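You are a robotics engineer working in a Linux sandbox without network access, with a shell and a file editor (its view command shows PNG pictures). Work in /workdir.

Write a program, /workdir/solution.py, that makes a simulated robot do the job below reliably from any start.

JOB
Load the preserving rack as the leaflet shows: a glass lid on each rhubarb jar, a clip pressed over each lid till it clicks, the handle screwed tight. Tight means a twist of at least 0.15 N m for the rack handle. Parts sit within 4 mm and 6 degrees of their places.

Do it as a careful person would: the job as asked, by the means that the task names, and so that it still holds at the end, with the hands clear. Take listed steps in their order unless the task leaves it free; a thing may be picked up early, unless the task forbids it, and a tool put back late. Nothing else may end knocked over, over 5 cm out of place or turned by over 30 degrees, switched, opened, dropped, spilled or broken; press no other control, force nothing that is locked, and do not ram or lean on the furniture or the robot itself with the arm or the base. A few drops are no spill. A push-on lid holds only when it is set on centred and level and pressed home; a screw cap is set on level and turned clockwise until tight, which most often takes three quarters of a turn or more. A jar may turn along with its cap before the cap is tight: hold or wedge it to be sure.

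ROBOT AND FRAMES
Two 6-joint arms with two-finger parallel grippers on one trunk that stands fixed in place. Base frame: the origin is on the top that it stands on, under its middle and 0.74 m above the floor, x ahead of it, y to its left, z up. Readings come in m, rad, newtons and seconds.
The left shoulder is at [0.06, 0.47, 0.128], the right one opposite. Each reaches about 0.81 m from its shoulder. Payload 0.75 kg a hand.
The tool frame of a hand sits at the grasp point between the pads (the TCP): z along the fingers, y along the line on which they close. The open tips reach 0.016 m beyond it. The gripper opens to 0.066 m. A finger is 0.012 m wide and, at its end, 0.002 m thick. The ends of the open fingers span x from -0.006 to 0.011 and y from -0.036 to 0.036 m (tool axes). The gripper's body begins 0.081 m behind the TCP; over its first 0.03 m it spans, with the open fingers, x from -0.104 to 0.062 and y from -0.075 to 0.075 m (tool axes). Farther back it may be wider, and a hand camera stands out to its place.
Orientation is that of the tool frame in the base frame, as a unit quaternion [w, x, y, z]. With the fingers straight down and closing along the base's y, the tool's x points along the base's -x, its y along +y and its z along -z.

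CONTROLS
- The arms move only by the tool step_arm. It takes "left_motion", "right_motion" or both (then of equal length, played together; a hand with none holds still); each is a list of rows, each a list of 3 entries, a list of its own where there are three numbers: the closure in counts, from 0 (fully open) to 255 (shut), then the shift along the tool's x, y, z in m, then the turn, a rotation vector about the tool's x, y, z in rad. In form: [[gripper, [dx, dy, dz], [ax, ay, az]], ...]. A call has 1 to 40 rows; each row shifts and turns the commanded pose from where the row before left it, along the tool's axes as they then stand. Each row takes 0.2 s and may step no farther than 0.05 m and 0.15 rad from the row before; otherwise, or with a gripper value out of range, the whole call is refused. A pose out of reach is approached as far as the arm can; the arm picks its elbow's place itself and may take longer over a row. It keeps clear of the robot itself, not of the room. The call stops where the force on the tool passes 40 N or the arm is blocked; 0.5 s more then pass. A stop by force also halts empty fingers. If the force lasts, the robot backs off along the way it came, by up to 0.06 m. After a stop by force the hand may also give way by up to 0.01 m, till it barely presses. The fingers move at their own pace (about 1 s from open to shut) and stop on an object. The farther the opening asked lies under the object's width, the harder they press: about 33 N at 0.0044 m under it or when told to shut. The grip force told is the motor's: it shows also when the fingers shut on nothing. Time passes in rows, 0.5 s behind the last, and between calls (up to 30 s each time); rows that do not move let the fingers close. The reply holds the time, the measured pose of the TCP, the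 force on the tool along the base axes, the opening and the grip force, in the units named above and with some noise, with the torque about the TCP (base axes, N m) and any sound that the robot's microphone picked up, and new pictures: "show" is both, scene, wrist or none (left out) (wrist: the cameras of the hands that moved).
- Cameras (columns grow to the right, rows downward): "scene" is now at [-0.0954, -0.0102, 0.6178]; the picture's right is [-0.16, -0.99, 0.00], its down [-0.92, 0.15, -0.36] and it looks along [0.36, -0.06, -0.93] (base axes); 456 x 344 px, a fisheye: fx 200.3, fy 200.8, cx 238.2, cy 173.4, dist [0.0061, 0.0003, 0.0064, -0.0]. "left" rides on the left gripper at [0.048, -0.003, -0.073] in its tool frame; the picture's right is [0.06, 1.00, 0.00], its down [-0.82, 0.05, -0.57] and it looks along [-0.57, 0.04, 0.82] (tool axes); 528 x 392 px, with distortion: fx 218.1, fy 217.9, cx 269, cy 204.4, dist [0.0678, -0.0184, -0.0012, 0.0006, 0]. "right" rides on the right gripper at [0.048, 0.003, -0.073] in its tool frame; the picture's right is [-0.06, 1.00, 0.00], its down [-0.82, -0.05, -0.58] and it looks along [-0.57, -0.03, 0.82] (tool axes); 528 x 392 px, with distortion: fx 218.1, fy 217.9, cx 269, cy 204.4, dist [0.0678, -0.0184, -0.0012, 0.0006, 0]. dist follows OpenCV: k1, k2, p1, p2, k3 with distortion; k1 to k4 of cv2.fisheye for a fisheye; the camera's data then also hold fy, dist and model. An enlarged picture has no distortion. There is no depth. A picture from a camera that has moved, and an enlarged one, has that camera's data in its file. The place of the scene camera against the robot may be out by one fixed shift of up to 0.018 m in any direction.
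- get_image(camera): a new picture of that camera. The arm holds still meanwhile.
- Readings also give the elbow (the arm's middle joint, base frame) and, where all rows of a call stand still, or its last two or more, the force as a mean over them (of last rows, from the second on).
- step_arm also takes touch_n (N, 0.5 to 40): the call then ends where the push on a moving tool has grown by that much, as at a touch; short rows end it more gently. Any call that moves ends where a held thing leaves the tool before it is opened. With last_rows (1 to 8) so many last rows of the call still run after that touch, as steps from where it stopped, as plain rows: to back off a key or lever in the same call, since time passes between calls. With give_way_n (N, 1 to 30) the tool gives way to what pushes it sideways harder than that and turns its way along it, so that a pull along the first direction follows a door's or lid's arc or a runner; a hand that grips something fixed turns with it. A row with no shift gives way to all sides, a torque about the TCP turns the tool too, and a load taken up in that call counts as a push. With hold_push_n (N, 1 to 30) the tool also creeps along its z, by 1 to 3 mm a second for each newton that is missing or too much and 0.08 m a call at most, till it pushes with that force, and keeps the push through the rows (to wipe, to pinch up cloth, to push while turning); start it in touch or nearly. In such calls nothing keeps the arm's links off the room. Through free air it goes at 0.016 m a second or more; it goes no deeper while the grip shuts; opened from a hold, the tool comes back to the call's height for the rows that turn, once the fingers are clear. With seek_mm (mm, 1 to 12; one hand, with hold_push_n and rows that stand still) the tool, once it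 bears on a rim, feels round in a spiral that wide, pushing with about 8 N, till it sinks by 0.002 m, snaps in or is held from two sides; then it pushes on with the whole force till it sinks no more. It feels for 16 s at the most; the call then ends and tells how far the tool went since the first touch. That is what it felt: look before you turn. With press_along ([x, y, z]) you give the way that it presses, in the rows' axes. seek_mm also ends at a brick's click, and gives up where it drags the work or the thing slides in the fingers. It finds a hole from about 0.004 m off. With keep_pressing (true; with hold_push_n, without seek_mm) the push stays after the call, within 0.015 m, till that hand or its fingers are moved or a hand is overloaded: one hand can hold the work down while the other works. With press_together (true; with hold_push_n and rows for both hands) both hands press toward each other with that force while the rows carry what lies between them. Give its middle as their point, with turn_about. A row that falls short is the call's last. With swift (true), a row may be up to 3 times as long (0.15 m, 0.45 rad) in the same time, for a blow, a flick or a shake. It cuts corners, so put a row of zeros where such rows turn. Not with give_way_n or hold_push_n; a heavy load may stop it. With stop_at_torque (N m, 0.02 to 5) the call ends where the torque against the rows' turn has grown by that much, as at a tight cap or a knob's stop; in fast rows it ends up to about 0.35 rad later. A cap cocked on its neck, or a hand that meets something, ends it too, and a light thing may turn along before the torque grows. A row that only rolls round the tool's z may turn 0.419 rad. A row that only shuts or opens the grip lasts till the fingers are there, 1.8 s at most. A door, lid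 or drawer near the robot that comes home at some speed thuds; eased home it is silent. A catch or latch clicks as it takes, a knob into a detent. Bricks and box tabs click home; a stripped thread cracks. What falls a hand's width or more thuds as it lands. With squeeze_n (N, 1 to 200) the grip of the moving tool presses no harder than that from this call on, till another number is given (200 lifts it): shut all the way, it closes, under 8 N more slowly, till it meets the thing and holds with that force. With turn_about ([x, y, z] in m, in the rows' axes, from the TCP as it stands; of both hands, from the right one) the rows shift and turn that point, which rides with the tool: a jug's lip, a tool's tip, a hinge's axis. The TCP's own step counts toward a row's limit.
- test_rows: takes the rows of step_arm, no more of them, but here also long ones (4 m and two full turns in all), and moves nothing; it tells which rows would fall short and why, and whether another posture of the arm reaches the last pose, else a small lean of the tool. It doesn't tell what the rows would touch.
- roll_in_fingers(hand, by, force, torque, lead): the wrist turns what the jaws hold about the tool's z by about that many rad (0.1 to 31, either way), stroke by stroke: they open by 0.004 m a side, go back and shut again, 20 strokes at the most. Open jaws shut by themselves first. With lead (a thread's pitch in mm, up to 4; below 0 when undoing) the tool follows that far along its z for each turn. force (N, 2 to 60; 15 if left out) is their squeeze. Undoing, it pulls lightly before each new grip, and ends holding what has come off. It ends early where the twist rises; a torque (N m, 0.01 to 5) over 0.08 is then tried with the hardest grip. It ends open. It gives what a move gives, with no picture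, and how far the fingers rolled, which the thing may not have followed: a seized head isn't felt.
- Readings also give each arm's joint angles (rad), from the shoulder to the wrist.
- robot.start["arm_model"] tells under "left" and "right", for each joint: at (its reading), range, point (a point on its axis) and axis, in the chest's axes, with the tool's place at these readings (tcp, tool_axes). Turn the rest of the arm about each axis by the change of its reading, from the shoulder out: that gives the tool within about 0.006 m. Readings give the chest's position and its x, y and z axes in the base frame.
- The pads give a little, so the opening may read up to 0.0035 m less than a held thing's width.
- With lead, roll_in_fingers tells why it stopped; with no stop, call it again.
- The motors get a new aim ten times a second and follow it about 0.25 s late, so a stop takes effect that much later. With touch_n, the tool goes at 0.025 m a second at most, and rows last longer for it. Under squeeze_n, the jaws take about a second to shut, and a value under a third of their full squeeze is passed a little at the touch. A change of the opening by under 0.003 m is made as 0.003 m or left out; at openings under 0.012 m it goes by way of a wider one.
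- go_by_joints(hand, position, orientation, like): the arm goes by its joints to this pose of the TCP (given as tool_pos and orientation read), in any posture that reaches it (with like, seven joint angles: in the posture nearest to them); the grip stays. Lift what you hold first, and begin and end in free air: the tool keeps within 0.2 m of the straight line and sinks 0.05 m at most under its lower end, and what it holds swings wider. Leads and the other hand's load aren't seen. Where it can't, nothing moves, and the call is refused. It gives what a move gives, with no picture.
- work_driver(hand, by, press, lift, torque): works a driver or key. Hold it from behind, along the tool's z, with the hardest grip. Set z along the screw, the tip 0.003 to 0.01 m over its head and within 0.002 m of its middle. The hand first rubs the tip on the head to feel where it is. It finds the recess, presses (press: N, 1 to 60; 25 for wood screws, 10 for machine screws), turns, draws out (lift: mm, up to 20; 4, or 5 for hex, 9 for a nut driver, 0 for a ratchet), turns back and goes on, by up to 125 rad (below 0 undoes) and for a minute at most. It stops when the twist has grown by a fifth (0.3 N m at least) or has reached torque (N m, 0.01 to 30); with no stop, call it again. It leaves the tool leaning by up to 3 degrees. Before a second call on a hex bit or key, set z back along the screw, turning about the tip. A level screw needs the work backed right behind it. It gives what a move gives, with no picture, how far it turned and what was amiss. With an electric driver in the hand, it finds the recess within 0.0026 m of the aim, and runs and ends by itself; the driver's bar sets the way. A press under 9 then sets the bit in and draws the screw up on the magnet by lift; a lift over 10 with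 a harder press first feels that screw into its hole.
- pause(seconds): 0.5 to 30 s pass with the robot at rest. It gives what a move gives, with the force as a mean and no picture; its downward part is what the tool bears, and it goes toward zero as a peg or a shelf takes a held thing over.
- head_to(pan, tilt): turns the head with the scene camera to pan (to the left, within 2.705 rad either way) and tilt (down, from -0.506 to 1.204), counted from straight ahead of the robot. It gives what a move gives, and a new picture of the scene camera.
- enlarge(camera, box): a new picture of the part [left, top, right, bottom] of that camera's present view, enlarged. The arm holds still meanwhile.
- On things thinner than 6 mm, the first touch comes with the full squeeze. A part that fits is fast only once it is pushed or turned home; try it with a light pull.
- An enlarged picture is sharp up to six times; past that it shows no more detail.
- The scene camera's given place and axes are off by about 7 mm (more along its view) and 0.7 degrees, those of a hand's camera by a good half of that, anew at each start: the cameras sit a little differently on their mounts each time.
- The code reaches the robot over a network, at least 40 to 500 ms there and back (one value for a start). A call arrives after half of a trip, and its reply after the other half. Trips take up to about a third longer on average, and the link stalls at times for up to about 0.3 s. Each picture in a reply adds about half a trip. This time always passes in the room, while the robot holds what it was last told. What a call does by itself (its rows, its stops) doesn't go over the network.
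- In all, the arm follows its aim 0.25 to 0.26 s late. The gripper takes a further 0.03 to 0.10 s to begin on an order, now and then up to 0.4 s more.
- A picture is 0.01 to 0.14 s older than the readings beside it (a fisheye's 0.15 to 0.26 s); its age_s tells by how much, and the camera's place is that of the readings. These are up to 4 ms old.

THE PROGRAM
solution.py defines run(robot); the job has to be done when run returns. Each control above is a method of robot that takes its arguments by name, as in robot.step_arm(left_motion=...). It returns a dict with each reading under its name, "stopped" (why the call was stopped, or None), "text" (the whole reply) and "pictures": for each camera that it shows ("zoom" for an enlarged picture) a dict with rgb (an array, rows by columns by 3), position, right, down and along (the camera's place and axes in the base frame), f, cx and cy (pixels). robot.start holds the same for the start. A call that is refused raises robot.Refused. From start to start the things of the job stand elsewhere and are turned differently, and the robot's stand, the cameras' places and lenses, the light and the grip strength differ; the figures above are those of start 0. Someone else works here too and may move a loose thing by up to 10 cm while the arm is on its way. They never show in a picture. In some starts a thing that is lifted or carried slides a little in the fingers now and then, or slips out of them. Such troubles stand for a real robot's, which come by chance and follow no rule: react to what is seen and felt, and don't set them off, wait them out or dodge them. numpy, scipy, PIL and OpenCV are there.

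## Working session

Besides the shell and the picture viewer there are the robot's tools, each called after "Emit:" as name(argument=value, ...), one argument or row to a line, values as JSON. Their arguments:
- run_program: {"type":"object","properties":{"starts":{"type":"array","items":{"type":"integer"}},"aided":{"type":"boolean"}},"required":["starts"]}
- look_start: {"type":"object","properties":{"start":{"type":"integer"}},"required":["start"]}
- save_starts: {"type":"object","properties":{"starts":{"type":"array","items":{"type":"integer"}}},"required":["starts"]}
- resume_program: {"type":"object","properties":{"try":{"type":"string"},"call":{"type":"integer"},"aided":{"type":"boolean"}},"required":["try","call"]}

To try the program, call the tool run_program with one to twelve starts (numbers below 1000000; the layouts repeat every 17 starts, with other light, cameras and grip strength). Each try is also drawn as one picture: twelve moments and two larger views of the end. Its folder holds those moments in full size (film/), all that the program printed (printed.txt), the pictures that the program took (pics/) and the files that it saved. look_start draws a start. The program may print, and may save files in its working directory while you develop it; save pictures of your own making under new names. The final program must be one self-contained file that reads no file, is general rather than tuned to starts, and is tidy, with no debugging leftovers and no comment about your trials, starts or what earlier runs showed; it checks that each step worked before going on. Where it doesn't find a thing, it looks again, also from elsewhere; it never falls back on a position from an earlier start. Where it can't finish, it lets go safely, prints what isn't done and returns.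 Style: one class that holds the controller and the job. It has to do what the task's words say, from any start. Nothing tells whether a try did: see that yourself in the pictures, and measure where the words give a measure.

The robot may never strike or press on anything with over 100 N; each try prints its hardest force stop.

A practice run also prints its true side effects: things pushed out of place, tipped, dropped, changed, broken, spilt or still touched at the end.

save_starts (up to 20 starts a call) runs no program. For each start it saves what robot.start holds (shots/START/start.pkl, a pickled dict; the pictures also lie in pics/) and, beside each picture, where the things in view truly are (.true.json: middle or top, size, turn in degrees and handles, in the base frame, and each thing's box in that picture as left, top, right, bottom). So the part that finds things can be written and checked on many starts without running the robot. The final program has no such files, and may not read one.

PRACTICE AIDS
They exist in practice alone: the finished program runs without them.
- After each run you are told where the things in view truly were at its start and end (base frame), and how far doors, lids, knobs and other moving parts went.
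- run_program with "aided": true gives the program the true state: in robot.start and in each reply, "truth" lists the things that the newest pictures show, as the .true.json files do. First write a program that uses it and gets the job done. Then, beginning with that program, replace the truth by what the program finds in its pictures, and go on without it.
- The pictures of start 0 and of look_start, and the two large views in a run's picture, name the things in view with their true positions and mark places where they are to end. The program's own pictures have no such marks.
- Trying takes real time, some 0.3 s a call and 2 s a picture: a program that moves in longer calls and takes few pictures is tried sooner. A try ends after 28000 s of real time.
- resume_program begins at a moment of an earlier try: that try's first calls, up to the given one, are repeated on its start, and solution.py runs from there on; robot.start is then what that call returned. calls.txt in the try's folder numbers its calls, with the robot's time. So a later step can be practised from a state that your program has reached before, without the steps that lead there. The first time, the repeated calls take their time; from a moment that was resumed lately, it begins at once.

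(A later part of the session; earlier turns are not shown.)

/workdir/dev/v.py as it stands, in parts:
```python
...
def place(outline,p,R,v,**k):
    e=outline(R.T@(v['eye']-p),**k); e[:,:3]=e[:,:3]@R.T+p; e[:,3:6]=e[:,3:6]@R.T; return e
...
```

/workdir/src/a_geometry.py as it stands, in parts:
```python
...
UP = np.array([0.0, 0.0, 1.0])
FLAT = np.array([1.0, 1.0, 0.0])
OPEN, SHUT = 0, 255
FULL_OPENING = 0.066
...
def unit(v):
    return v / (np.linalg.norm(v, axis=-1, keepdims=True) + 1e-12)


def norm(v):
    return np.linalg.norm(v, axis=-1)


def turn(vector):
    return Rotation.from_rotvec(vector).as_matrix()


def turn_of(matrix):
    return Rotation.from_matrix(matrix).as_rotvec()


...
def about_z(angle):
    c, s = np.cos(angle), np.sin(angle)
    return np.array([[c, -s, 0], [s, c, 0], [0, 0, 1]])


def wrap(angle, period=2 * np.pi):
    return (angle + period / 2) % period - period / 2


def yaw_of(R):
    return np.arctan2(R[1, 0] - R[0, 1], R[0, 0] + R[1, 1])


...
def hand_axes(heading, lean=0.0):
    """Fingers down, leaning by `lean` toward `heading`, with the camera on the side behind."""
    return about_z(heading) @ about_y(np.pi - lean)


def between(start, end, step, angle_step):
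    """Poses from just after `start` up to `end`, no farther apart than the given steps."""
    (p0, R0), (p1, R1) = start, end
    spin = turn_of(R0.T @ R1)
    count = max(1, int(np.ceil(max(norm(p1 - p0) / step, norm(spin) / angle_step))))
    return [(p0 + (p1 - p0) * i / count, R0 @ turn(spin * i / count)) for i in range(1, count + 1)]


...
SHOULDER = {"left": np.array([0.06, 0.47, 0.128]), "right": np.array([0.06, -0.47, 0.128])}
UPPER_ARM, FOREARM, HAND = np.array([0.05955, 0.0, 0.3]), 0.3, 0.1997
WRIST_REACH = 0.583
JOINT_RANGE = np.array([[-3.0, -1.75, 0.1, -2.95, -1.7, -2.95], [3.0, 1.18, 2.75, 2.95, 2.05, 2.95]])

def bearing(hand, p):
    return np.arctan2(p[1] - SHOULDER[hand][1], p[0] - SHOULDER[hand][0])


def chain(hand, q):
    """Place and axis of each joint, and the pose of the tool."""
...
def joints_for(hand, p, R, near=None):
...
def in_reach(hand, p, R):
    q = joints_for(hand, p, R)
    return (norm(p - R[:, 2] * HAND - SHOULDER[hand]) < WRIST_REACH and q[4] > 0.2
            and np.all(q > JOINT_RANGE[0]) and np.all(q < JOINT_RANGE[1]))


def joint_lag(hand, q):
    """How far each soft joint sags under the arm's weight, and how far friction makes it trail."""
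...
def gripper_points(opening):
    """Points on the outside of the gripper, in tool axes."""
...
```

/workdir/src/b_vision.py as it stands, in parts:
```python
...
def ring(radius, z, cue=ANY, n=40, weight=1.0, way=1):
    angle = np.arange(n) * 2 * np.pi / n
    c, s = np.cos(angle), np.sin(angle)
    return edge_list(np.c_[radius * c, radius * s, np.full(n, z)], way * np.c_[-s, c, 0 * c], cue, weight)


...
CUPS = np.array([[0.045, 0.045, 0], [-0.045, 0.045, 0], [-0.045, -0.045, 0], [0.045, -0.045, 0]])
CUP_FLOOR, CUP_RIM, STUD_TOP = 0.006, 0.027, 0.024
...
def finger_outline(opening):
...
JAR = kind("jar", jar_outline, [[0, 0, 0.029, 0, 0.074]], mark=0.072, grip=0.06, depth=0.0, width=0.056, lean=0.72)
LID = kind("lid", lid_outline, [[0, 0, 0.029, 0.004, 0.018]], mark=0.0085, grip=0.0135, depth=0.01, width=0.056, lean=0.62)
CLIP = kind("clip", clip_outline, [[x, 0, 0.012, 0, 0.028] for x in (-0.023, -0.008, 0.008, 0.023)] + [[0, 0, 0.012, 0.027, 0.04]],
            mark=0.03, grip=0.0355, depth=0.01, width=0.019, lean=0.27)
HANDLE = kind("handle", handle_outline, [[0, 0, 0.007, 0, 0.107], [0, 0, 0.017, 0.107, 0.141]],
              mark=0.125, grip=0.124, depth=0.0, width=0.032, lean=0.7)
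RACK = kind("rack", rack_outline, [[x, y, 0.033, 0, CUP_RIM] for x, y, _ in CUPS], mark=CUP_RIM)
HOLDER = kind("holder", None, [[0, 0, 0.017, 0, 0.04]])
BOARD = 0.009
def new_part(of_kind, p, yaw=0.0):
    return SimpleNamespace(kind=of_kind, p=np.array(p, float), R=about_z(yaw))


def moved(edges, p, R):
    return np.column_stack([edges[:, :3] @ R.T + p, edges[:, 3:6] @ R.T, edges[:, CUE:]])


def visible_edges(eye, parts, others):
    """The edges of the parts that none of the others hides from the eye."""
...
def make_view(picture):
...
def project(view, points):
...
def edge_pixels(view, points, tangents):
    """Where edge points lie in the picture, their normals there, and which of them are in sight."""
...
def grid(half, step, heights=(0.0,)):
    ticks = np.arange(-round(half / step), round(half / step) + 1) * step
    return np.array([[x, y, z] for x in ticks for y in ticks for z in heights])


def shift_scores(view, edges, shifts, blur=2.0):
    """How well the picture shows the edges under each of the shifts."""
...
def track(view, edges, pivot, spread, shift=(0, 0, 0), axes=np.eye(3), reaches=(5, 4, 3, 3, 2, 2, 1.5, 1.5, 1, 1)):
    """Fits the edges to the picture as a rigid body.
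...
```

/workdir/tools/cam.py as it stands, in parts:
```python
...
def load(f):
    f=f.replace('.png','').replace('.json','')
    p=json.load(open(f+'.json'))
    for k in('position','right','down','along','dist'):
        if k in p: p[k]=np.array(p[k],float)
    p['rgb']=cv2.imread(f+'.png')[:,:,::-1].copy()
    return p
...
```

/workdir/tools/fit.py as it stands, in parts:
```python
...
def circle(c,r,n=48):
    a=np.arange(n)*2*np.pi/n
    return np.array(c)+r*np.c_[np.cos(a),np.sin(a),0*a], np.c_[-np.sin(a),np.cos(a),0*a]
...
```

```bash
cd /workdir/src && python3 - <<'E'
s=open('a_geometry.py').read()
s=s.replace("JOINT_RANGE = np.array([[-3.0, -1.75, 0.1, -2.95, -1.7, -2.95], [3.0, 1.18, 2.75, 2.95, 2.05, 2.95]])","JOINT_RANGE = np.array([[-3.0, -1.75, 0.1, -2.3, 0.22, -2.9], [3.0, 1.18, 2.75, 2.3, 2.05, 2.9]])")
s=s.replace("""    return (norm(p - R[:, 2] * HAND - SHOULDER[hand]) < WRIST_REACH and q[4] > 0.2
            and np.all(q > JOINT_RANGE[0]) and np.all(q < JOINT_RANGE[1]))""","""    stretch = norm(p - R[:, 2] * HAND - SHOULDER[hand])
    return stretch < WRIST_REACH and np.all(q > JOINT_RANGE[0]) and np.all(q < JOINT_RANGE[1])""")
open('a_geometry.py','w').write(s)
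E
cat > c_control.py <<'E'

class RackLoader:
    """The controller of the two arms and the job itself."""

    def __init__(self, robot):
        self.robot, self.now = robot, robot.start
        self.left, self.right = self.new_arm("left"), self.new_arm("right")
        self.parts = []
        self.rack = None
        self.loaded = []

    @staticmethod
    def new_arm(name):
        # aim: the commanded pose; way: how each joint last turned; trim: what the lag model misses;
        # skew: the turn from the read to the true axes; lens: the camera's shift on its mount.
        return SimpleNamespace(name=name, aim=None, jaws=OPEN, way=np.zeros(6), trim=np.zeros(6),
                               skew=np.eye(3), skew_doubt=0.06, lens=np.zeros(3), held=None)

    # ------------------------------------------------------------ readings

    def call(self, control, **arguments):
        reply = getattr(self.robot, control)(**arguments)
        if "left_tool_pos" in reply:
            self.now = reply
        return reply

    def read_pose(self, arm):
        w, x, y, z = self.now[arm.name + "_orientation"]
        return np.array(self.now[arm.name + "_tool_pos"]), Rotation.from_quat([x, y, z, w]).as_matrix()

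    def read_joints(self, arm):
        rough = np.delete(self.now[arm.name + "_joint angles"], 2) * ([-1, 1, 1, -1, 1, -1] if arm is self.left else 1)
        return joints_for(arm.name, *self.read_pose(arm), rough)

    def opening(self, arm):
        return self.now[arm.name + "_opening"]

    @staticmethod
    def skew_at(arm, p):
        waist = about_z(bearing(arm.name, p))
        return waist @ arm.skew @ waist.T

    def pose(self, arm):
        p, R = self.read_pose(arm)
        return p, self.skew_at(arm, p) @ R

    # ------------------------------------------------------------ motion

    def wake(self, arm):
        """Makes the commanded pose known by commanding one."""
        p, R = self.read_pose(arm)
        arm.aim = p + 0.03 * UP, R
        self.call("go_by_joints", hand=arm.name, position=arm.aim[0].tolist(),
                  orientation=list(self.now[arm.name + "_orientation"]))

    def play(self, arm, rows, **options):
        for first in range(0, len(rows), 40):
            reply = self.call("step_arm", **{arm.name + "_motion": rows[first:first + 40]}, **options)
            if reply["stopped"]:
                arm.aim, arm.way = self.read_pose(arm), np.zeros(6)
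                break
        return reply

    @staticmethod
    def still(arm, count=1):
        return [[arm.jaws, [0, 0, 0], [0, 0, 0]]] * count

    @staticmethod
    def rows_to(arm, pose):
        rows = []
        for p, R in between(arm.aim, pose, 0.049, 0.148):
            last_p, last_R = arm.aim
            rows.append([arm.jaws, (last_R.T @ (p - last_p)).tolist(), turn_of(last_R.T @ R).tolist()])
            arm.aim = p, R
        return rows

    def glide(self, arm, poses, pace=0.035, learn=True, **options):
        """Moves through the poses in straight lines, leading each joint by its sag and friction."""
        q, start, rows = self.read_joints(arm), self.pose(arm), []
        for end in poses:
            for p, R in between(start, end, pace, min(0.12, 4 * pace + 0.02)):
                ahead = joints_for(arm.name, p, self.skew_at(arm, p).T @ R, q)
                arm.way, q = np.clip(arm.way + (ahead - q) / 0.002, -1, 1), ahead
                sag, play = joint_lag(arm.name, q)
                rows += self.rows_to(arm, chain(arm.name, q + sag + arm.way * play + arm.trim)[2])
            start = end
        reply = self.play(arm, rows + self.still(arm), **options)
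        if learn and not reply["stopped"]:
            arm.trim = np.clip(arm.trim + q - self.read_joints(arm), -0.04, 0.04)
        return reply

    def shift(self, arm, step, pace=0.01, **options):
        p, R = self.pose(arm)
        return self.glide(arm, [(p + step, R)], pace, **options)

    def steer(self, arm, point, goal, leeway=0.0006, headroom=0.002):
        """Brings a point that rides with the tool to the goal.

        The last millimetres sideways are left to the wrist, whose joints have the least friction.
        """
        for _ in range(6):
            p, R = self.pose(arm)
            miss, lever = goal - p - R @ point, R @ (point + [0, 0, HAND])
            if abs(miss[2]) > headroom or norm(miss[:2]) > 0.004:
                reply = self.shift(arm, miss, 0.008)
            elif norm(miss[:2]) > leeway and -lever[2] > 0.7 * norm(lever):
                step = miss * FLAT - UP * (miss[:2] @ lever[:2]) / lever[2]
                turned = turn(np.cross(lever, step) / (lever @ lever)) @ R
                reply = self.glide(arm, [(p + (turned - R)[:, 2] * HAND, turned)])
            else:
                return True
            if reply["stopped"]:
                break
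        return False

    def grip(self, arm, opening, **options):
        arm.jaws = int(round(SHUT * (1 - opening / FULL_OPENING)))
        return self.play(arm, self.still(arm), **options)

    # ------------------------------------------------------------ room to move

    def carried(self, arm):
        """The held part, with its pose brought up to date."""
        part = arm.held
        p, R = self.pose(arm)
        part.p, part.R = p + R @ part.grasp[0], R @ part.grasp[1]
        return part

    def obstacles(self, but=()):
        """Rows of x, y, radius and top for everything that stands about."""
        rows = [[*(part.p + part.R @ [x, y, 0])[:2], radius, part.p[2] + top] for part in self.parts
                if not any(part is other for other in (self.left.held, self.right.held, *but))
                for x, y, radius, _, top in part.kind.solids]
        return np.array(rows)

    @staticmethod
    def intrusion(points, obstacles, margin, ground=BOARD):
        """How far the points would have to rise to clear the obstacles within the margin."""
        near = norm(points[:, None, :2] - obstacles[:, :2]) < obstacles[:, 2] + margin
        return (np.maximum((near * obstacles[:, 3]).max(1), ground) - points[:, 2]).max()

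    def bulk(self, arm):
        """Points on the gripper and on the foot of what it holds, in tool axes."""
        points = [gripper_points(self.opening(arm))]
        if arm.held:
            p, R = arm.held.grasp
            points += [(ring(radius, foot, n=8)[:, :3] + [x, y, 0]) @ R.T + p for x, y, radius, foot, _ in arm.held.kind.solids]
        return np.vstack(points)

    def travel(self, arm, p, R):
        """Goes to the pose round or over what is in the way; a held part stays as low as it can."""
        start, bulk, obstacles = self.pose(arm), self.bulk(arm), self.obstacles()
        gap, margin = (0.014, 0.012) if arm.held else (0.03, 0.012)
        half_turned = start[1] @ turn(turn_of(start[1].T @ R) / 2)
        across = unit(np.cross(UP, p - start[0]))
        routes = []
        for aside in (0, -0.04, 0.04, -0.08, 0.08, -0.13, 0.13):
            via = (start[0] + p) / 2 + aside * across, half_turned
            poses = [start] + between(start, via, 0.015, 0.07) + between(via, (p, R), 0.015, 0.07)
            places = np.array([place for place, _ in poses])
            along = np.r_[0, np.cumsum(norm(np.diff(places[:, :2], axis=0)))]
            least = places[:, 2] + gap + [self.intrusion(place + bulk @ axes.T, obstacles, margin) for place, axes in poses]
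            apart = np.abs(along[:, None] - along)
            places[:, 2] = np.max([(least - np.maximum(apart - 0.015, 0)).max(1),
                                   start[0][2] - 0.5 * along, p[2] - 0.5 * apart[-1]], axis=0)
            poses = [(place, axes) for place, (_, axes) in zip(places, poses)]
            cost = along[-1] * (1 + 20 * places[:, 2].mean()) + sum(not in_reach(arm.name, *pose) for pose in poses)
            routes.append((cost, poses))
        poses = min(routes, key=lambda route: route[0])[1]
        return self.glide(arm, poses + [(p, R)], 0.022) if arm.held else self.glide(arm, poses[::2] + [poses[-1], (p, R)], 0.04)

    # ------------------------------------------------------------ seeing with the hands

    def hand_view(self, arm):
        """A picture of the hand's camera, from where the camera truly is, with the fingers blanked."""
        view = make_view(self.call("get_image", camera=arm.name)["pictures"][arm.name])
        p, R = self.pose(arm)
        skew = self.skew_at(arm, p)
        view.eye, view.axes = p + skew @ (view.eye - p) + R @ arm.lens, view.axes @ skew.T
        w = self.opening(arm) / 2
        corners = np.array([[0.01, w - 0.002, 0.019], [-0.006, w - 0.002, 0.019], [-0.03, w + 0.002, -0.05],
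                            [0.02, w + 0.004, -0.06], [0.03, w + 0.05, -0.055], [0.022, w + 0.026, -0.02]])
        for side in (-1, 1):
            rim = np.linspace(corners, np.roll(corners, -1, 0), 6).reshape(-1, 3) * [1, side, 1]
            cv2.fillConvexPoly(view.hidden, cv2.convexHull(project(view, rim @ R.T + p).astype(np.int32)), 1)
        return view

    def find_lens(self, arm):
        """Tells from the open fingertips how the camera sits on its mount."""
        view = self.hand_view(arm)
        view.hidden[:] = 0
        p, R = self.pose(arm)
        edges = moved(finger_outline(self.opening(arm)), p, R)
        shifts = grid(0.008, 0.001, np.arange(-0.014, 0.015, 0.002)) @ view.axes
        shift = shifts[shift_scores(view, edges, shifts).argmax()]
        shift, _, quality = track(view, edges, p, [0.005] * 3 + [1e-5] * 3, shift, reaches=(3, 2, 2, 1, 1))
        if quality > 0.3:
            arm.lens = arm.lens - R.T @ shift
        return quality > 0.3

    def locate(self, arm, view, parts, mark, search=0.016, least=0.25):
        """Fits standing parts, as one body, to the view; how they seem to lean corrects the arm's skew.

        `mark` is the point of them that is to come out truest.
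        """
        others = [self.carried(arm) if part is arm.held else part for part in self.parts]
        edges = visible_edges(view.eye, parts, others)
        if len(edges) < 10:
            return False
        shift, (p, _) = np.zeros(3), self.pose(arm)
        if search:
            shifts = grid(search, 0.002, (-0.008, 0, 0.008))
            shift = shifts[shift_scores(view, edges, shifts).argmax()]
        spread = [0.01 if search else 0.003] * 3 + [arm.skew_doubt] * 2 + [0.1 if search else 0.02]
        shift, spin, quality = track(view, edges, mark, spread, shift)
        self.note("locate", view, moved(moved(edges, -mark, np.eye(3)), mark + shift, spin), parts, shift, spin, quality)
        if quality < least:
            return False
        yaw = about_z(yaw_of(spin))
        level = turn(-turn_of(spin @ yaw.T) * (1.0 if arm.skew_doubt > 0.03 else 0.6))
        waist = about_z(bearing(arm.name, p))
        arm.skew, arm.skew_doubt = waist.T @ level @ waist @ arm.skew, max(0.02, arm.skew_doubt / 2)
        view.eye, view.axes = p + level @ (view.eye - p), view.axes @ level.T
        for part in parts:
            part.p, part.R = p + level @ (mark + shift - p) + yaw @ (part.p - mark), yaw @ part.R
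        return True

    def locate_held(self, arm, view, least=0.2):
        """Measures how the held part lies between the pads."""
        part, (p, R) = self.carried(arm), self.pose(arm)
        edges, pads = visible_edges(view.eye, [part], []), p + R[:, 2] * part.kind.depth
        shifts = grid(0.01, 0.001)[:, [0, 2, 1]] @ R.T
        shift = shifts[(shift_scores(view, edges, shifts) - 8 * norm(shifts)).argmax()]
        shift, spin, quality = track(view, edges, pads, [0.004, 0.001, 0.004, 0.02, 0.06, 0.02], shift, R)
        self.note("held", view, moved(moved(edges, -pads, np.eye(3)), pads + shift, spin), [part], R.T @ shift, R.T @ spin @ R, quality)
        if quality >= least:
            part.grasp = R.T @ (pads + shift + spin @ (part.p - pads) - p), R.T @ spin @ part.R
        return quality >= least

    @staticmethod
    def mark_of(part):
        return part.p + UP * part.kind.mark

E
cat > d_job.py <<'E'
    # ------------------------------------------------------------ picking and placing

    @staticmethod
    def grasp_point(part, R):
        return part.p + UP * part.kind.grip - R[:, 2] * part.kind.depth

    def grasp_axes(self, arm, part):
        """The least leaning way to take the part that is in reach and clear of its neighbours."""
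        toward, obstacles = bearing(arm.name, part.p), self.obstacles(but=[part])
        if part.kind is CLIP:
            headings = yaw_of(part.R) + np.array([-np.pi / 2, np.pi / 2])
        else:
            headings = toward + np.radians(np.arange(-90, 91, 15))
        lift = 0.06 if part.kind is HANDLE else 0.025
        options = []
        for heading in headings:
            for lean in np.radians(np.arange(0, 73, 2.5)):
                R = hand_axes(heading, lean)
                p = self.grasp_point(part, R)
                if in_reach(arm.name, p, R) and in_reach(arm.name, p + lift * UP, R):
                    jam = self.intrusion(p + gripper_points(FULL_OPENING) @ R.T, obstacles, 0.006, 0) + 0.004
                    options.append((lean + 0.15 * abs(wrap(heading - toward)) + 60 * max(jam, 0), R))
                    break
        return min(options, key=lambda option: option[0]) if options else (np.inf, None)

    def pick(self, arm, part):
        kind = part.kind
        above = kind.height - kind.grip + 0.024 - kind.depth
        R = self.grasp_axes(arm, part)[1]
        self.travel(arm, self.grasp_point(part, R) - R[:, 2] * (above + 0.04), R)
        if not self.locate(arm, self.hand_view(arm), [part], self.mark_of(part), 0.024):
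            return False
        R = self.grasp_axes(arm, part)[1]
        self.glide(arm, [(self.grasp_point(part, R) - R[:, 2] * above, R)], 0.015)
        if not self.locate(arm, self.hand_view(arm), [part], self.mark_of(part), 0.006):
            return False
        if kind is CLIP:
            self.grip(arm, 0.036)
        R = self.grasp_axes(arm, part)[1]
        pads, goal = UP * kind.depth, part.p + UP * kind.grip
        self.glide(arm, [(self.grasp_point(part, R) - R[:, 2] * above * 0.7, R)], 0.008)
        self.steer(arm, pads, goal - R[:, 2] * above * 0.7, 0.001, 0.004)
        self.steer(arm, pads, goal, 0.001, 0.0012)
        p, R = self.pose(arm)
        self.grip(arm, 0)
        self.note("grip", kind.name, round(self.opening(arm), 4), (p + R @ pads - goal) * 1000, np.degrees(np.arccos(-R[2, 2])))
        if abs(self.opening(arm) - kind.width + 0.001) > 0.004:
            self.let_go(arm)
            return False
        slide = R[:, 1] * (R[:, 1] @ (p - goal))
        arm.held, part.grasp = part, (R.T @ (part.p + slide - p), R.T @ part.R)
        self.shift(arm, UP * (0.052 if kind is HANDLE else 0.016), 0.006)
        return self.locate_held(arm, self.hand_view(arm))

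    def let_go(self, arm, opening=FULL_OPENING):
        if arm.held:
            self.carried(arm).R = about_z(yaw_of(arm.held.R))
        arm.held = None
        self.grip(arm, opening)
        self.shift(arm, -self.pose(arm)[1][:, 2] * 0.045, 0.01)
        if opening < FULL_OPENING:
            self.grip(arm, FULL_OPENING)

    def holding_pose(self, arm, foot, yaw):
        """The pose of the tool that has the held part upright at that place."""
        p, R = arm.held.grasp
        R = about_z(yaw) @ R.T
        return foot - R @ p, R

    def placing_yaw(self, arm, foot, hover, yaws=None):
        """The turn of the held part with which the hand has most room and ease at that place."""
        obstacles, options = self.obstacles(), []
        for yaw in np.radians(np.arange(0, 360, 10)) if yaws is None else yaws:
            p, R = self.holding_pose(arm, foot, yaw)
            if in_reach(arm.name, p, R) and in_reach(arm.name, p + hover * UP, R):
                jam = self.intrusion(p + gripper_points(FULL_OPENING)[4:] @ R.T, obstacles, 0.006, 0) + 0.006
                twist = wrap(np.arctan2(-R[0, 1], R[1, 1]) - bearing(arm.name, foot))
                options.append((abs(twist) + 200 * max(jam, 0) + 4 * max(0.45 - joints_for(arm.name, p, R)[4], 0), yaw))
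        return min(options)[1] if options else None

    def hover(self, arm, seat, entry, yaws=None, hovers=(0.016, 0.005)):
        """Brings the held part just over its seat, looking at both; `entry` is how deep it goes in."""
        part = arm.held
        yaw = self.placing_yaw(arm, seat(), entry + 0.02, yaws)
        self.travel(arm, *self.holding_pose(arm, seat() + UP * (entry + 0.022), yaw))
        for search, height in zip((0.012, 0), hovers):
            view, before = self.hand_view(arm), yaw_of(self.rack.R)
            self.locate_held(arm, view)
            self.locate(arm, view, [self.rack] + self.loaded, seat() + UP * entry, search, 0.15)
            yaw += wrap(yaw_of(self.rack.R) - before)
            self.glide(arm, [self.holding_pose(arm, seat() + UP * (entry + height), yaw)], 0.006)
            self.steer(arm, part.grasp[0], seat() + UP * (entry + height))

    def on_rack(self, point):
        return self.rack.p + self.rack.R @ point

E
cat > z_dev.py <<'E'

import pickle, time
np.set_printoptions(precision=1, suppress=True, linewidth=200)
NAMES = {'rhubarb jar': JAR, 'glass lid': LID, 'spring clip': CLIP, 'rack handle': HANDLE, 'preserving rack': RACK}
def draw(view, edges, scale=2):
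    im = cv2.resize(((view.rgb[:, :, ::-1] / 255.) ** .75 * 255).astype(np.uint8), None, fx=scale, fy=scale, interpolation=cv2.INTER_CUBIC)
    u, _, ok = edge_pixels(view, edges[:, :3], edges[:, 3:6])
    for q, c in zip(u[ok], edges[ok, 6]): cv2.circle(im, tuple(int(z) for z in (q + .5) * scale), 1, [(0, 255, 255), (255, 0, 0), (0, 255, 0)][int(c)], -1)
    return im
class Dev(RackLoader):
    def __init__(s, robot):
        super().__init__(robot); s.log = []; s.text = open('notes.txt', 'w'); s.truth = robot.start.get('truth'); s.k = 0
    def call(s, control, **k):
        r = super().call(control, **k)
        if r.get('truth'): s.truth = r['truth']
        s.log.append((control, k, {a: b for a, b in r.items() if a != 'pictures'}, {c: {a: b for a, b in p.items() if a != 'rgb'} for c, p in r.get('pictures', {}).items()}))
        if r.get('stopped'): s.say('STOPPED', r['stopped'])
        for line in r['text'].split('\n'):
            if any(w in line.lower() for w in ('sound', 'click', 'thud')): s.say('SOUND', line[:200])
        return r
    def say(s, *a): print(len(s.log), *a, file=s.text, flush=True)
    def glide(s, arm, poses, *a, **k):
        p0 = s.pose(arm)[0]; r = super().glide(arm, poses, *a, **k); p, R = s.pose(arm); B = about_z(bearing(arm.name, p)).T
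        s.say('  glide', B @ (poses[-1][0] - p0) * 1e3, 'err', B @ (p - poses[-1][0]) * 1e3, 'trim', arm.trim * 1e3, 'F', np.array(r[arm.name + '_ft_force'])); return r
    def note(s, what, *a):
        if what in ('locate', 'held'):
            view, edges, parts, shift, spin, q = a; s.k += 1
            s.say(what, parts[0].kind.name, 'shift', shift * 1e3, 'turn', np.degrees(turn_of(spin)), 'q %.2f' % q, 'skew', np.degrees(turn_of(s.left.skew)))
            cv2.imwrite('v%03d_%s_%s.jpg' % (len(s.log), what, parts[0].kind.name), draw(view, edges), [1, 88])
        else: s.say(what, *a)
    def save(s): pickle.dump(s.log, open('log.pkl', 'wb'))
    def true(s, kind):
        return [t for t in s.truth if NAMES.get(t['name']) is kind]
    def tell(s, part):
        T = s.true(part.kind)
        if T:
            t = min(T, key=lambda t: norm(np.array(t['centre'][:2]) - part.p[:2])); s.say('TRUE', t['name'], t['centre'], t['foot_top_z'], 'yaw', t['yaw'], 'tilt', t['tilt'], 'mine', part.p * 1e3)
    def aided_survey(s):
        for t in s.truth:
            if t['name'] in NAMES: s.parts.append(new_part(NAMES[t['name']], [*t['centre'][:2], t['foot_top_z'][0]], np.radians(t['yaw'])))
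            if t['name'] == 'preserving rack leaflet': s.leaflet = t
        s.rack = s.of(RACK)[0]
        for h in s.of(HANDLE): s.parts.append(new_part(HOLDER, h.p))
    def of(s, kind): return [p for p in s.parts if p.kind is kind]
    def leaf_pose(s, c, yaw, depth=0.015, lift=0):
        u = about_z(yaw)[:, 0]; v = about_z(yaw)[:, 1]; lean = np.radians(28); z = -v * np.sin(lean) - UP * np.cos(lean); R = np.column_stack([-u, np.cross(z, -u), z])
        return np.r_[c[0], c[1], 0.265 + lift] + v * 0.043 + z * depth, R
    def aided_park(s):
        L = s.leaflet; c = np.array(L['centre'][:2]); yaw = np.radians(L['yaw']); a = s.left; d = np.radians; O = np.zeros(3)
        p, R = s.pose(a); s.glide(a, [(np.r_[p[:2], 0.34], R), s.leaf_pose(c, yaw, -0.05)]); s.steer(a, O, s.leaf_pose(c, yaw, -0.05)[0], .003, .003)
        s.glide(a, [s.leaf_pose(c, yaw)], .015); s.grip(a, 0); s.say('leaflet grip', s.opening(a))
        s.glide(a, [s.leaf_pose(c, yaw, lift=0.035)], .01)
        s.glide(a, [s.leaf_pose(x, y, lift=0.035) for x, y in [((0.19, 0.29), yaw), ((0.16, 0.25), d(15)), ((0.0, 0.205), d(5)), ((-0.14, 0.18), d(12)), ((-0.21, 0.14), d(30))]], .02)
        s.glide(a, [s.leaf_pose((-0.21, 0.14), d(30))], .01); s.grip(a, FULL_OPENING)
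        s.glide(a, [s.leaf_pose((-0.21, 0.14), d(30), -0.06), (np.array([0.1, 0.22, 0.36]), hand_axes(d(-80))), (np.array([0.3, 0.2, 0.26]), hand_axes(d(-50)))])
E
cat > t1.py <<'E'
def run(robot):
    s = Dev(robot); a = s.left
    try:
        s.aided_survey(); s.wake(a); s.say('lens', s.find_lens(a), a.lens * 1e3); s.aided_park()
        s.glide(a, [(s.rack.p + UP * 0.13, hand_axes(bearing('left', s.rack.p), 0.1))])
        s.say('lens', s.find_lens(a), a.lens * 1e3)
        s.locate(a, s.hand_view(a), [s.rack], s.mark_of(s.rack), 0.03); s.locate(a, s.hand_view(a), [s.rack], s.mark_of(s.rack), 0.006); s.tell(s.rack)
        near = lambda p: norm(p.p - SHOULDER['left'])
        cups = sorted(CUPS, key=lambda c: -s.on_rack(c)[1]); jars = sorted(s.of(JAR), key=near)
        for jar, cup in zip(jars, cups):
            if not s.pick(a, jar): s.say('pick failed'); return
            seat = lambda: s.on_rack(cup + UP * CUP_FLOOR)
            s.hover(a, seat, CUP_RIM - CUP_FLOOR); s.tell(s.carried(a)); s.tell(s.rack)
            s.shift(a, UP * (seat()[2] - s.carried(a).p[2] - 0.004), 0.004, learn=False); s.say('seated', (s.carried(a).p - seat()) * 1e3)
            s.let_go(a); v = s.hand_view(a)
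            s.locate(a, v, [s.rack] + s.loaded, seat(), 0); s.locate(a, v, [jar], s.mark_of(jar), 0.006); s.say('in cup', (jar.p - seat()) * 1e3); s.tell(jar); s.loaded.append(jar)
        lids = sorted(s.of(LID), key=near)
        for lid, jar in list(zip(lids, jars[::-1]))[:2]:
            if not s.pick(a, lid): s.say('pick failed'); return
            seat = lambda: jar.p + UP * 0.069
            s.hover(a, seat, 0.006); s.tell(s.carried(a)); s.tell(jar)
            s.shift(a, UP * (seat()[2] - s.carried(a).p[2] - 0.004), 0.004, learn=False); s.say('seated', (s.carried(a).p - seat()) * 1e3)
            s.let_go(a); v = s.hand_view(a)
            s.locate(a, v, [s.rack] + s.loaded, seat(), 0); s.locate(a, v, [lid], s.mark_of(lid), 0.006); s.say('on jar', (lid.p - seat()) * 1e3); s.tell(lid); s.loaded.append(lid)
        clip = sorted(s.of(CLIP), key=near)[0]; jar = jars[-1]
        if not s.pick(a, clip): s.say('pick failed'); return
        seat = lambda: jar.p + UP * 0.061
        s.hover(a, seat, 0.026, yaw_of(s.rack.R) + np.array([0, np.pi])); s.tell(s.carried(a)); s.tell(jar)
        for i in range(12):
            r = s.shift(a, -UP * (0.01 + 0.003 * i), 0.005, learn=False); s.say('press', (s.carried(a).p - seat()) * 1e3, s.opening(a))
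            if i % 3 == 0: s.hand_view(a); s.tell(clip)
            if s.carried(a).p[2] - seat()[2] < 0.002 or 'click' in r['text']: break
        print(r['text'][-400:])
        s.let_go(a, 0.036); v = s.hand_view(a); s.locate(a, v, [clip], s.mark_of(clip), 0.006); s.say('clip', (clip.p - seat()) * 1e3); s.tell(clip)
    finally: s.save()
E
cat > ../mk.sh <<'E'
#!/bin/sh
cd /workdir/src && cat a_geometry.py b_vision.py c_control.py d_job.py z_dev.py "$@" > ../solution.py && cd .. && python3 -c "import solution"
E
chmod +x ../mk.sh && ../mk.sh t1.py && cd .. && cat > tools/fake.py <<'E'
"""kinematic stand-in for the robot, to catch exceptions before a real try"""
import sys,pickle,copy,os,numpy as np
sys.path.insert(0,'/workdir'); import solution as S
from scipy.spatial.transform import Rotation
class Fake:
    Refused=type('R',(Exception,),{})
    def __init__(s,n):
        import json
        s.start=pickle.load(open(f'/workdir/shots/{n}/start.pkl','rb')); s.start['truth']=json.load(open(f'/workdir/shots/{n}/pics/000_scene.true.json'))['things']; s.r=dict(s.start); s.P={}
        for h in('left','right'):
            w,x,y,z=s.r[h+'_orientation']; s.P[h]=(np.array(s.r[h+'_tool_pos']),Rotation.from_quat([x,y,z,w]).as_matrix())
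        s.P0=dict(s.P)
    def reply(s):
        r=dict(s.r); r.update(stopped=None,text='',pictures={})
        for h,(p,R) in s.P.items():
            x,y,z,w=Rotation.from_matrix(R).as_quat(); r[h+'_tool_pos']=p.tolist(); r[h+'_orientation']=[w,x,y,z]
            r[h+'_joint angles']=np.insert(S.joints_for(h,p,R)*([-1,1,1,-1,1,-1] if h=='left' else 1),2,0).tolist()
        return r
    def go_by_joints(s,hand,position,orientation): s.P[hand]=(np.array(position),s.P[hand][1]); return s.reply()
    def step_arm(s,**k):
        for h in s.P:
            for g,d,w in k.get(h+'_motion',[]):
                assert np.linalg.norm(d)<=.05 and np.linalg.norm(w)<=.15
                p,R=s.P[h]; s.P[h]=(p+R@d,R@S.turn(w)); s.r[h+'_opening']=.0555 if g==255 else .066*(1-g/255)
        return s.reply()
    def get_image(s,camera):
        pic=dict(s.start['pictures'][camera])
        if camera in s.P:
            p0,R0=s.P0[camera]; p,R=s.P[camera]; M=R@R0.T; pic['position']=p+M@(pic['position']-p0)
            for k in('right','down','along'): pic[k]=M@pic[k]
        return dict(text='',stopped=None,pictures={camera:pic})
if __name__=='__main__':
    os.makedirs('/tmp/fake',exist_ok=True); os.chdir('/tmp/fake')
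    t=S.track
    S.track=lambda *a,**k:(t(*a,**k),(np.zeros(3),np.eye(3),.5))[1]
    S.run(Fake(sys.argv[1]))
E
time python3 tools/fake.py 3; grep -v glide /tmp/fake/notes.txt | tail -20
```

```text
200 TRUE glass lid [0.582, 0.156, 0.018] [0.009, 0.027] yaw 39.0 tilt 0 mine [388.6  54.7  38.4]
202 locate lid shift [0. 0. 0.] turn [0. 0. 0.] q 0.50 skew [ 0.  0. -0.]
204 locate lid shift [0. 0. 0.] turn [0. 0. 0.] q 0.50 skew [ 0.  0. -0.]
216 grip lid 0.0555 [ 1.9 -0.6 20.1] 1.5147910857902027
218 held lid shift [0. 0. 0.] turn [0. 0. 0.] q 0.50 skew [ 0.  0. -0.]
220 held lid shift [0. 0. 0.] turn [0. 0. 0.] q 0.50 skew [ 0.  0. -0.]
220 locate rack shift [0. 0. 0.] turn [0. 0. 0.] q 0.50 skew [ 0.  0. -0.]
228 held lid shift [0. 0. 0.] turn [0. 0. 0.] q 0.50 skew [ 0.  0. -0.]
228 locate rack shift [0. 0. 0.] turn [0. 0. 0.] q 0.50 skew [ 0.  0. -0.]
231 TRUE glass lid [0.522, 0.23, 0.018] [0.009, 0.027] yaw 39.0 tilt 0 mine [312.9  97.7  62.5]
231 TRUE rhubarb jar [0.249, -0.06, 0.047] [0.009, 0.084] yaw 16.0 tilt 0 mine [312.9  97.7 -17.2]
232 seated [ -1.3   2.  -16.6]
235 locate rack shift [0. 0. 0.] turn [0. 0. 0.] q 0.50 skew [ 0.  0. -0.]
235 locate lid shift [0. 0. 0.] turn [0. 0. 0.] q 0.50 skew [ 0.  0. -0.]
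235 on jar [ -1.3   2.  -16.6]
235 TRUE glass lid [0.522, 0.23, 0.018] [0.009, 0.027] yaw 39.0 tilt 0 mine [311.6  99.8  35.3]
237 locate clip shift [0. 0. 0.] turn [0. 0. 0.] q 0.50 skew [ 0.  0. -0.]
239 locate clip shift [0. 0. 0.] turn [0. 0. 0.] q 0.50 skew [ 0.  0. -0.]
251 grip clip 0.0555 [ 1.6  1.7 20.9] 7.135438582706098
253 pick failed
real	0m8.291s
user	0m7.871s
sys	0m0.613s
```

Emit:
run_program(
  starts=[3,28],
  aided=true,
)

```text
start 3: the program ran to its end; ended at 290 s after 211 calls; force stops 0; side effects: none; picture: runs/014_start3/film.png
truly, at the start (base frame, m): preserving rack middle [0.374, 0.111, 0.014], turned 60.0 degrees; rhubarb jar middle [0.159, -0.107, 0.047], turned 48.0 degrees; glass lid middle [0.582, 0.156, 0.018], turned 39.0 degrees; rhubarb jar middle [0.249, -0.06, 0.047], turned 16.0 degrees; glass lid middle [0.647, 0.222, 0.018], turned 39.0 degrees; rhubarb jar middle [0.207, -0.214, 0.047], turned 61.0 degrees; glass lid middle [0.522, 0.23, 0.018], turned 39.0 degrees; rhubarb jar middle [0.302, -0.157, 0.047], turned 28.0 degrees; glass lid middle [0.587, 0.296, 0.018], turned 39.0 degrees; spring clip middle [0.746, 0.263, 0.029], turned 43.0 degrees; spring clip middle [0.707, 0.311, 0.029], turned 34.0 degrees; spring clip middle [0.668, 0.36, 0.029], turned 41.0 degrees; spring clip middle [0.629, 0.408, 0.029], turned 36.0 degrees; rack handle middle [0.052, -0.129, 0.08], turned 36.0 degrees; preserving rack leaflet middle [0.257, 0.342, 0.133], turned 37.0 degrees; lid board middle [0.606, 0.285, 0.005], turned 39.0 degrees
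truly, at the end (base frame, m): preserving rack middle [0.374, 0.111, 0.014], turned 60.0 degrees; rhubarb jar middle [0.437, 0.126, 0.045], turned 89.0 degrees; glass lid middle [0.582, 0.156, 0.018], turned 39.0 degrees; rhubarb jar middle [0.359, 0.171, 0.045], turned 38.0 degrees; glass lid middle [0.647, 0.222, 0.018], turned 39.0 degrees; rhubarb jar middle [0.392, 0.05, 0.045], turned 144.0 degrees; glass lid middle [0.396, 0.047, 0.089], turned 23.0 degrees; rhubarb jar middle [0.314, 0.094, 0.045], turned 61.0 degrees; glass lid middle [0.313, 0.093, 0.085], turned -1.0 degrees; spring clip middle [0.707, 0.311, 0.029], turned 34.0 degrees; spring clip middle [0.391, 0.05, 0.092], turned 59.0 degrees; rack handle middle [0.052, -0.129, 0.08], turned 36.0 degrees; jar board middle [0.186, -0.143, 0.025], turned 36.0 degrees; lid board middle [0.606, 0.285, 0.005], turned 39.0 degrees
 0.0]
right_wrist_torque: [-0.01, -0.01, 0.01]
right_opening: 0.066
right_finger_force: 0.1
right_joint angles: [0.002, -0.068, 0.0, 1.6, -0.002, 1.621, 0.002]
right_elbow: [0.099, -0.4699, 0.4309]
left joints allow a turn about the tool's z of: [3.316, -2.618]
chest position: [-0.0, -0.0, 0.128]
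chest axes: [[1.0, 0.0, 0.0002], [0.0, 1.0, 0.0], [-0.0002, 0.0, 1.0]]
head pan, tilt: [-0.047, 1.011]

start 28: the program ran to its end; ended at 258 s after 193 calls; force stops 0; side effects: none; picture: runs/014_start28/film.png
truly, at the start (base frame, m): preserving rack middle [0.354, 0.132, 0.014], turned 37.0 degrees; rhubarb jar middle [0.17, -0.12, 0.047], turned 52.0 degrees; glass lid middle [0.617, 0.137, 0.018], turned 44.0 degrees; rhubarb jar middle [0.256, -0.067, 0.047], turned 20.0 degrees; glass lid middle [0.676, 0.208, 0.018], turned 44.0 degrees; rhubarb jar middle [0.225, -0.224, 0.047], turned 65.0 degrees; glass lid middle [0.551, 0.206, 0.018], turned 44.0 degrees; rhubarb jar middle [0.315, -0.161, 0.047], turned 32.0 degrees; glass lid middle [0.611, 0.276, 0.018], turned 44.0 degrees; spring clip middle [0.772, 0.257, 0.029], turned 48.0 degrees; spring clip middle [0.729, 0.302, 0.029], turned 39.0 degrees; spring clip middle [0.686, 0.347, 0.029], turned 46.0 degrees; spring clip middle [0.644, 0.392, 0.029], turned 41.0 degrees; rack handle middle [0.064, -0.149, 0.08], turned 40.0 degrees; preserving rack leaflet middle [0.196, 0.294, 0.133], turned 40.0 degrees; lid board middle [0.631, 0.267, 0.005], turned 44.0 degrees
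truly, at the end (base frame, m): preserving rack middle [0.354, 0.132, 0.014], turned 37.0 degrees; rhubarb jar middle [0.292, 0.14, 0.045], turned 81.0 degrees; glass lid middle [0.617, 0.137, 0.018], turned 44.0 degrees; rhubarb jar middle [0.364, 0.195, 0.045], turned 49.0 degrees; glass lid middle [0.676, 0.208, 0.018], turned 44.0 degrees; rhubarb jar middle [0.345, 0.069, 0.045], turned 169.0 degrees; glass lid middle [0.344, 0.069, 0.085], turned 16.0 degrees; rhubarb jar middle [0.418, 0.123, 0.045], turned 81.0 degrees; glass lid middle [0.418, 0.123, 0.085], turned 22.0 degrees; spring clip middle [0.345, 0.069, 0.09], turned 39.0 degrees; rack handle middle [0.064, -0.149, 0.08], turned 40.0 degrees; jar board middle [0.199, -0.154, 0.025], turned 40.0 degrees; lid board middle [0.631, 0.267, 0.005], turned 44.0 degrees
 0.0]
right_wrist_torque: [-0.02, 0.01, -0.01]
right_opening: 0.0659
right_finger_force: 0.2
right_joint angles: [0.002, -0.07, 0.0, 1.585, -0.002, 1.635, -0.003]
right_elbow: [0.098, -0.47, 0.4311]
left joints allow a turn about the tool's z of: [2.967, -2.967]
chest position: [0.0, -0.0, 0.1282]
chest axes: [[1.0, 0.0, 0.0001], [0.0, 1.0, 0.0], [-0.0001, 0.0, 1.0]]
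head pan, tilt: [0.024, 1.178]
```

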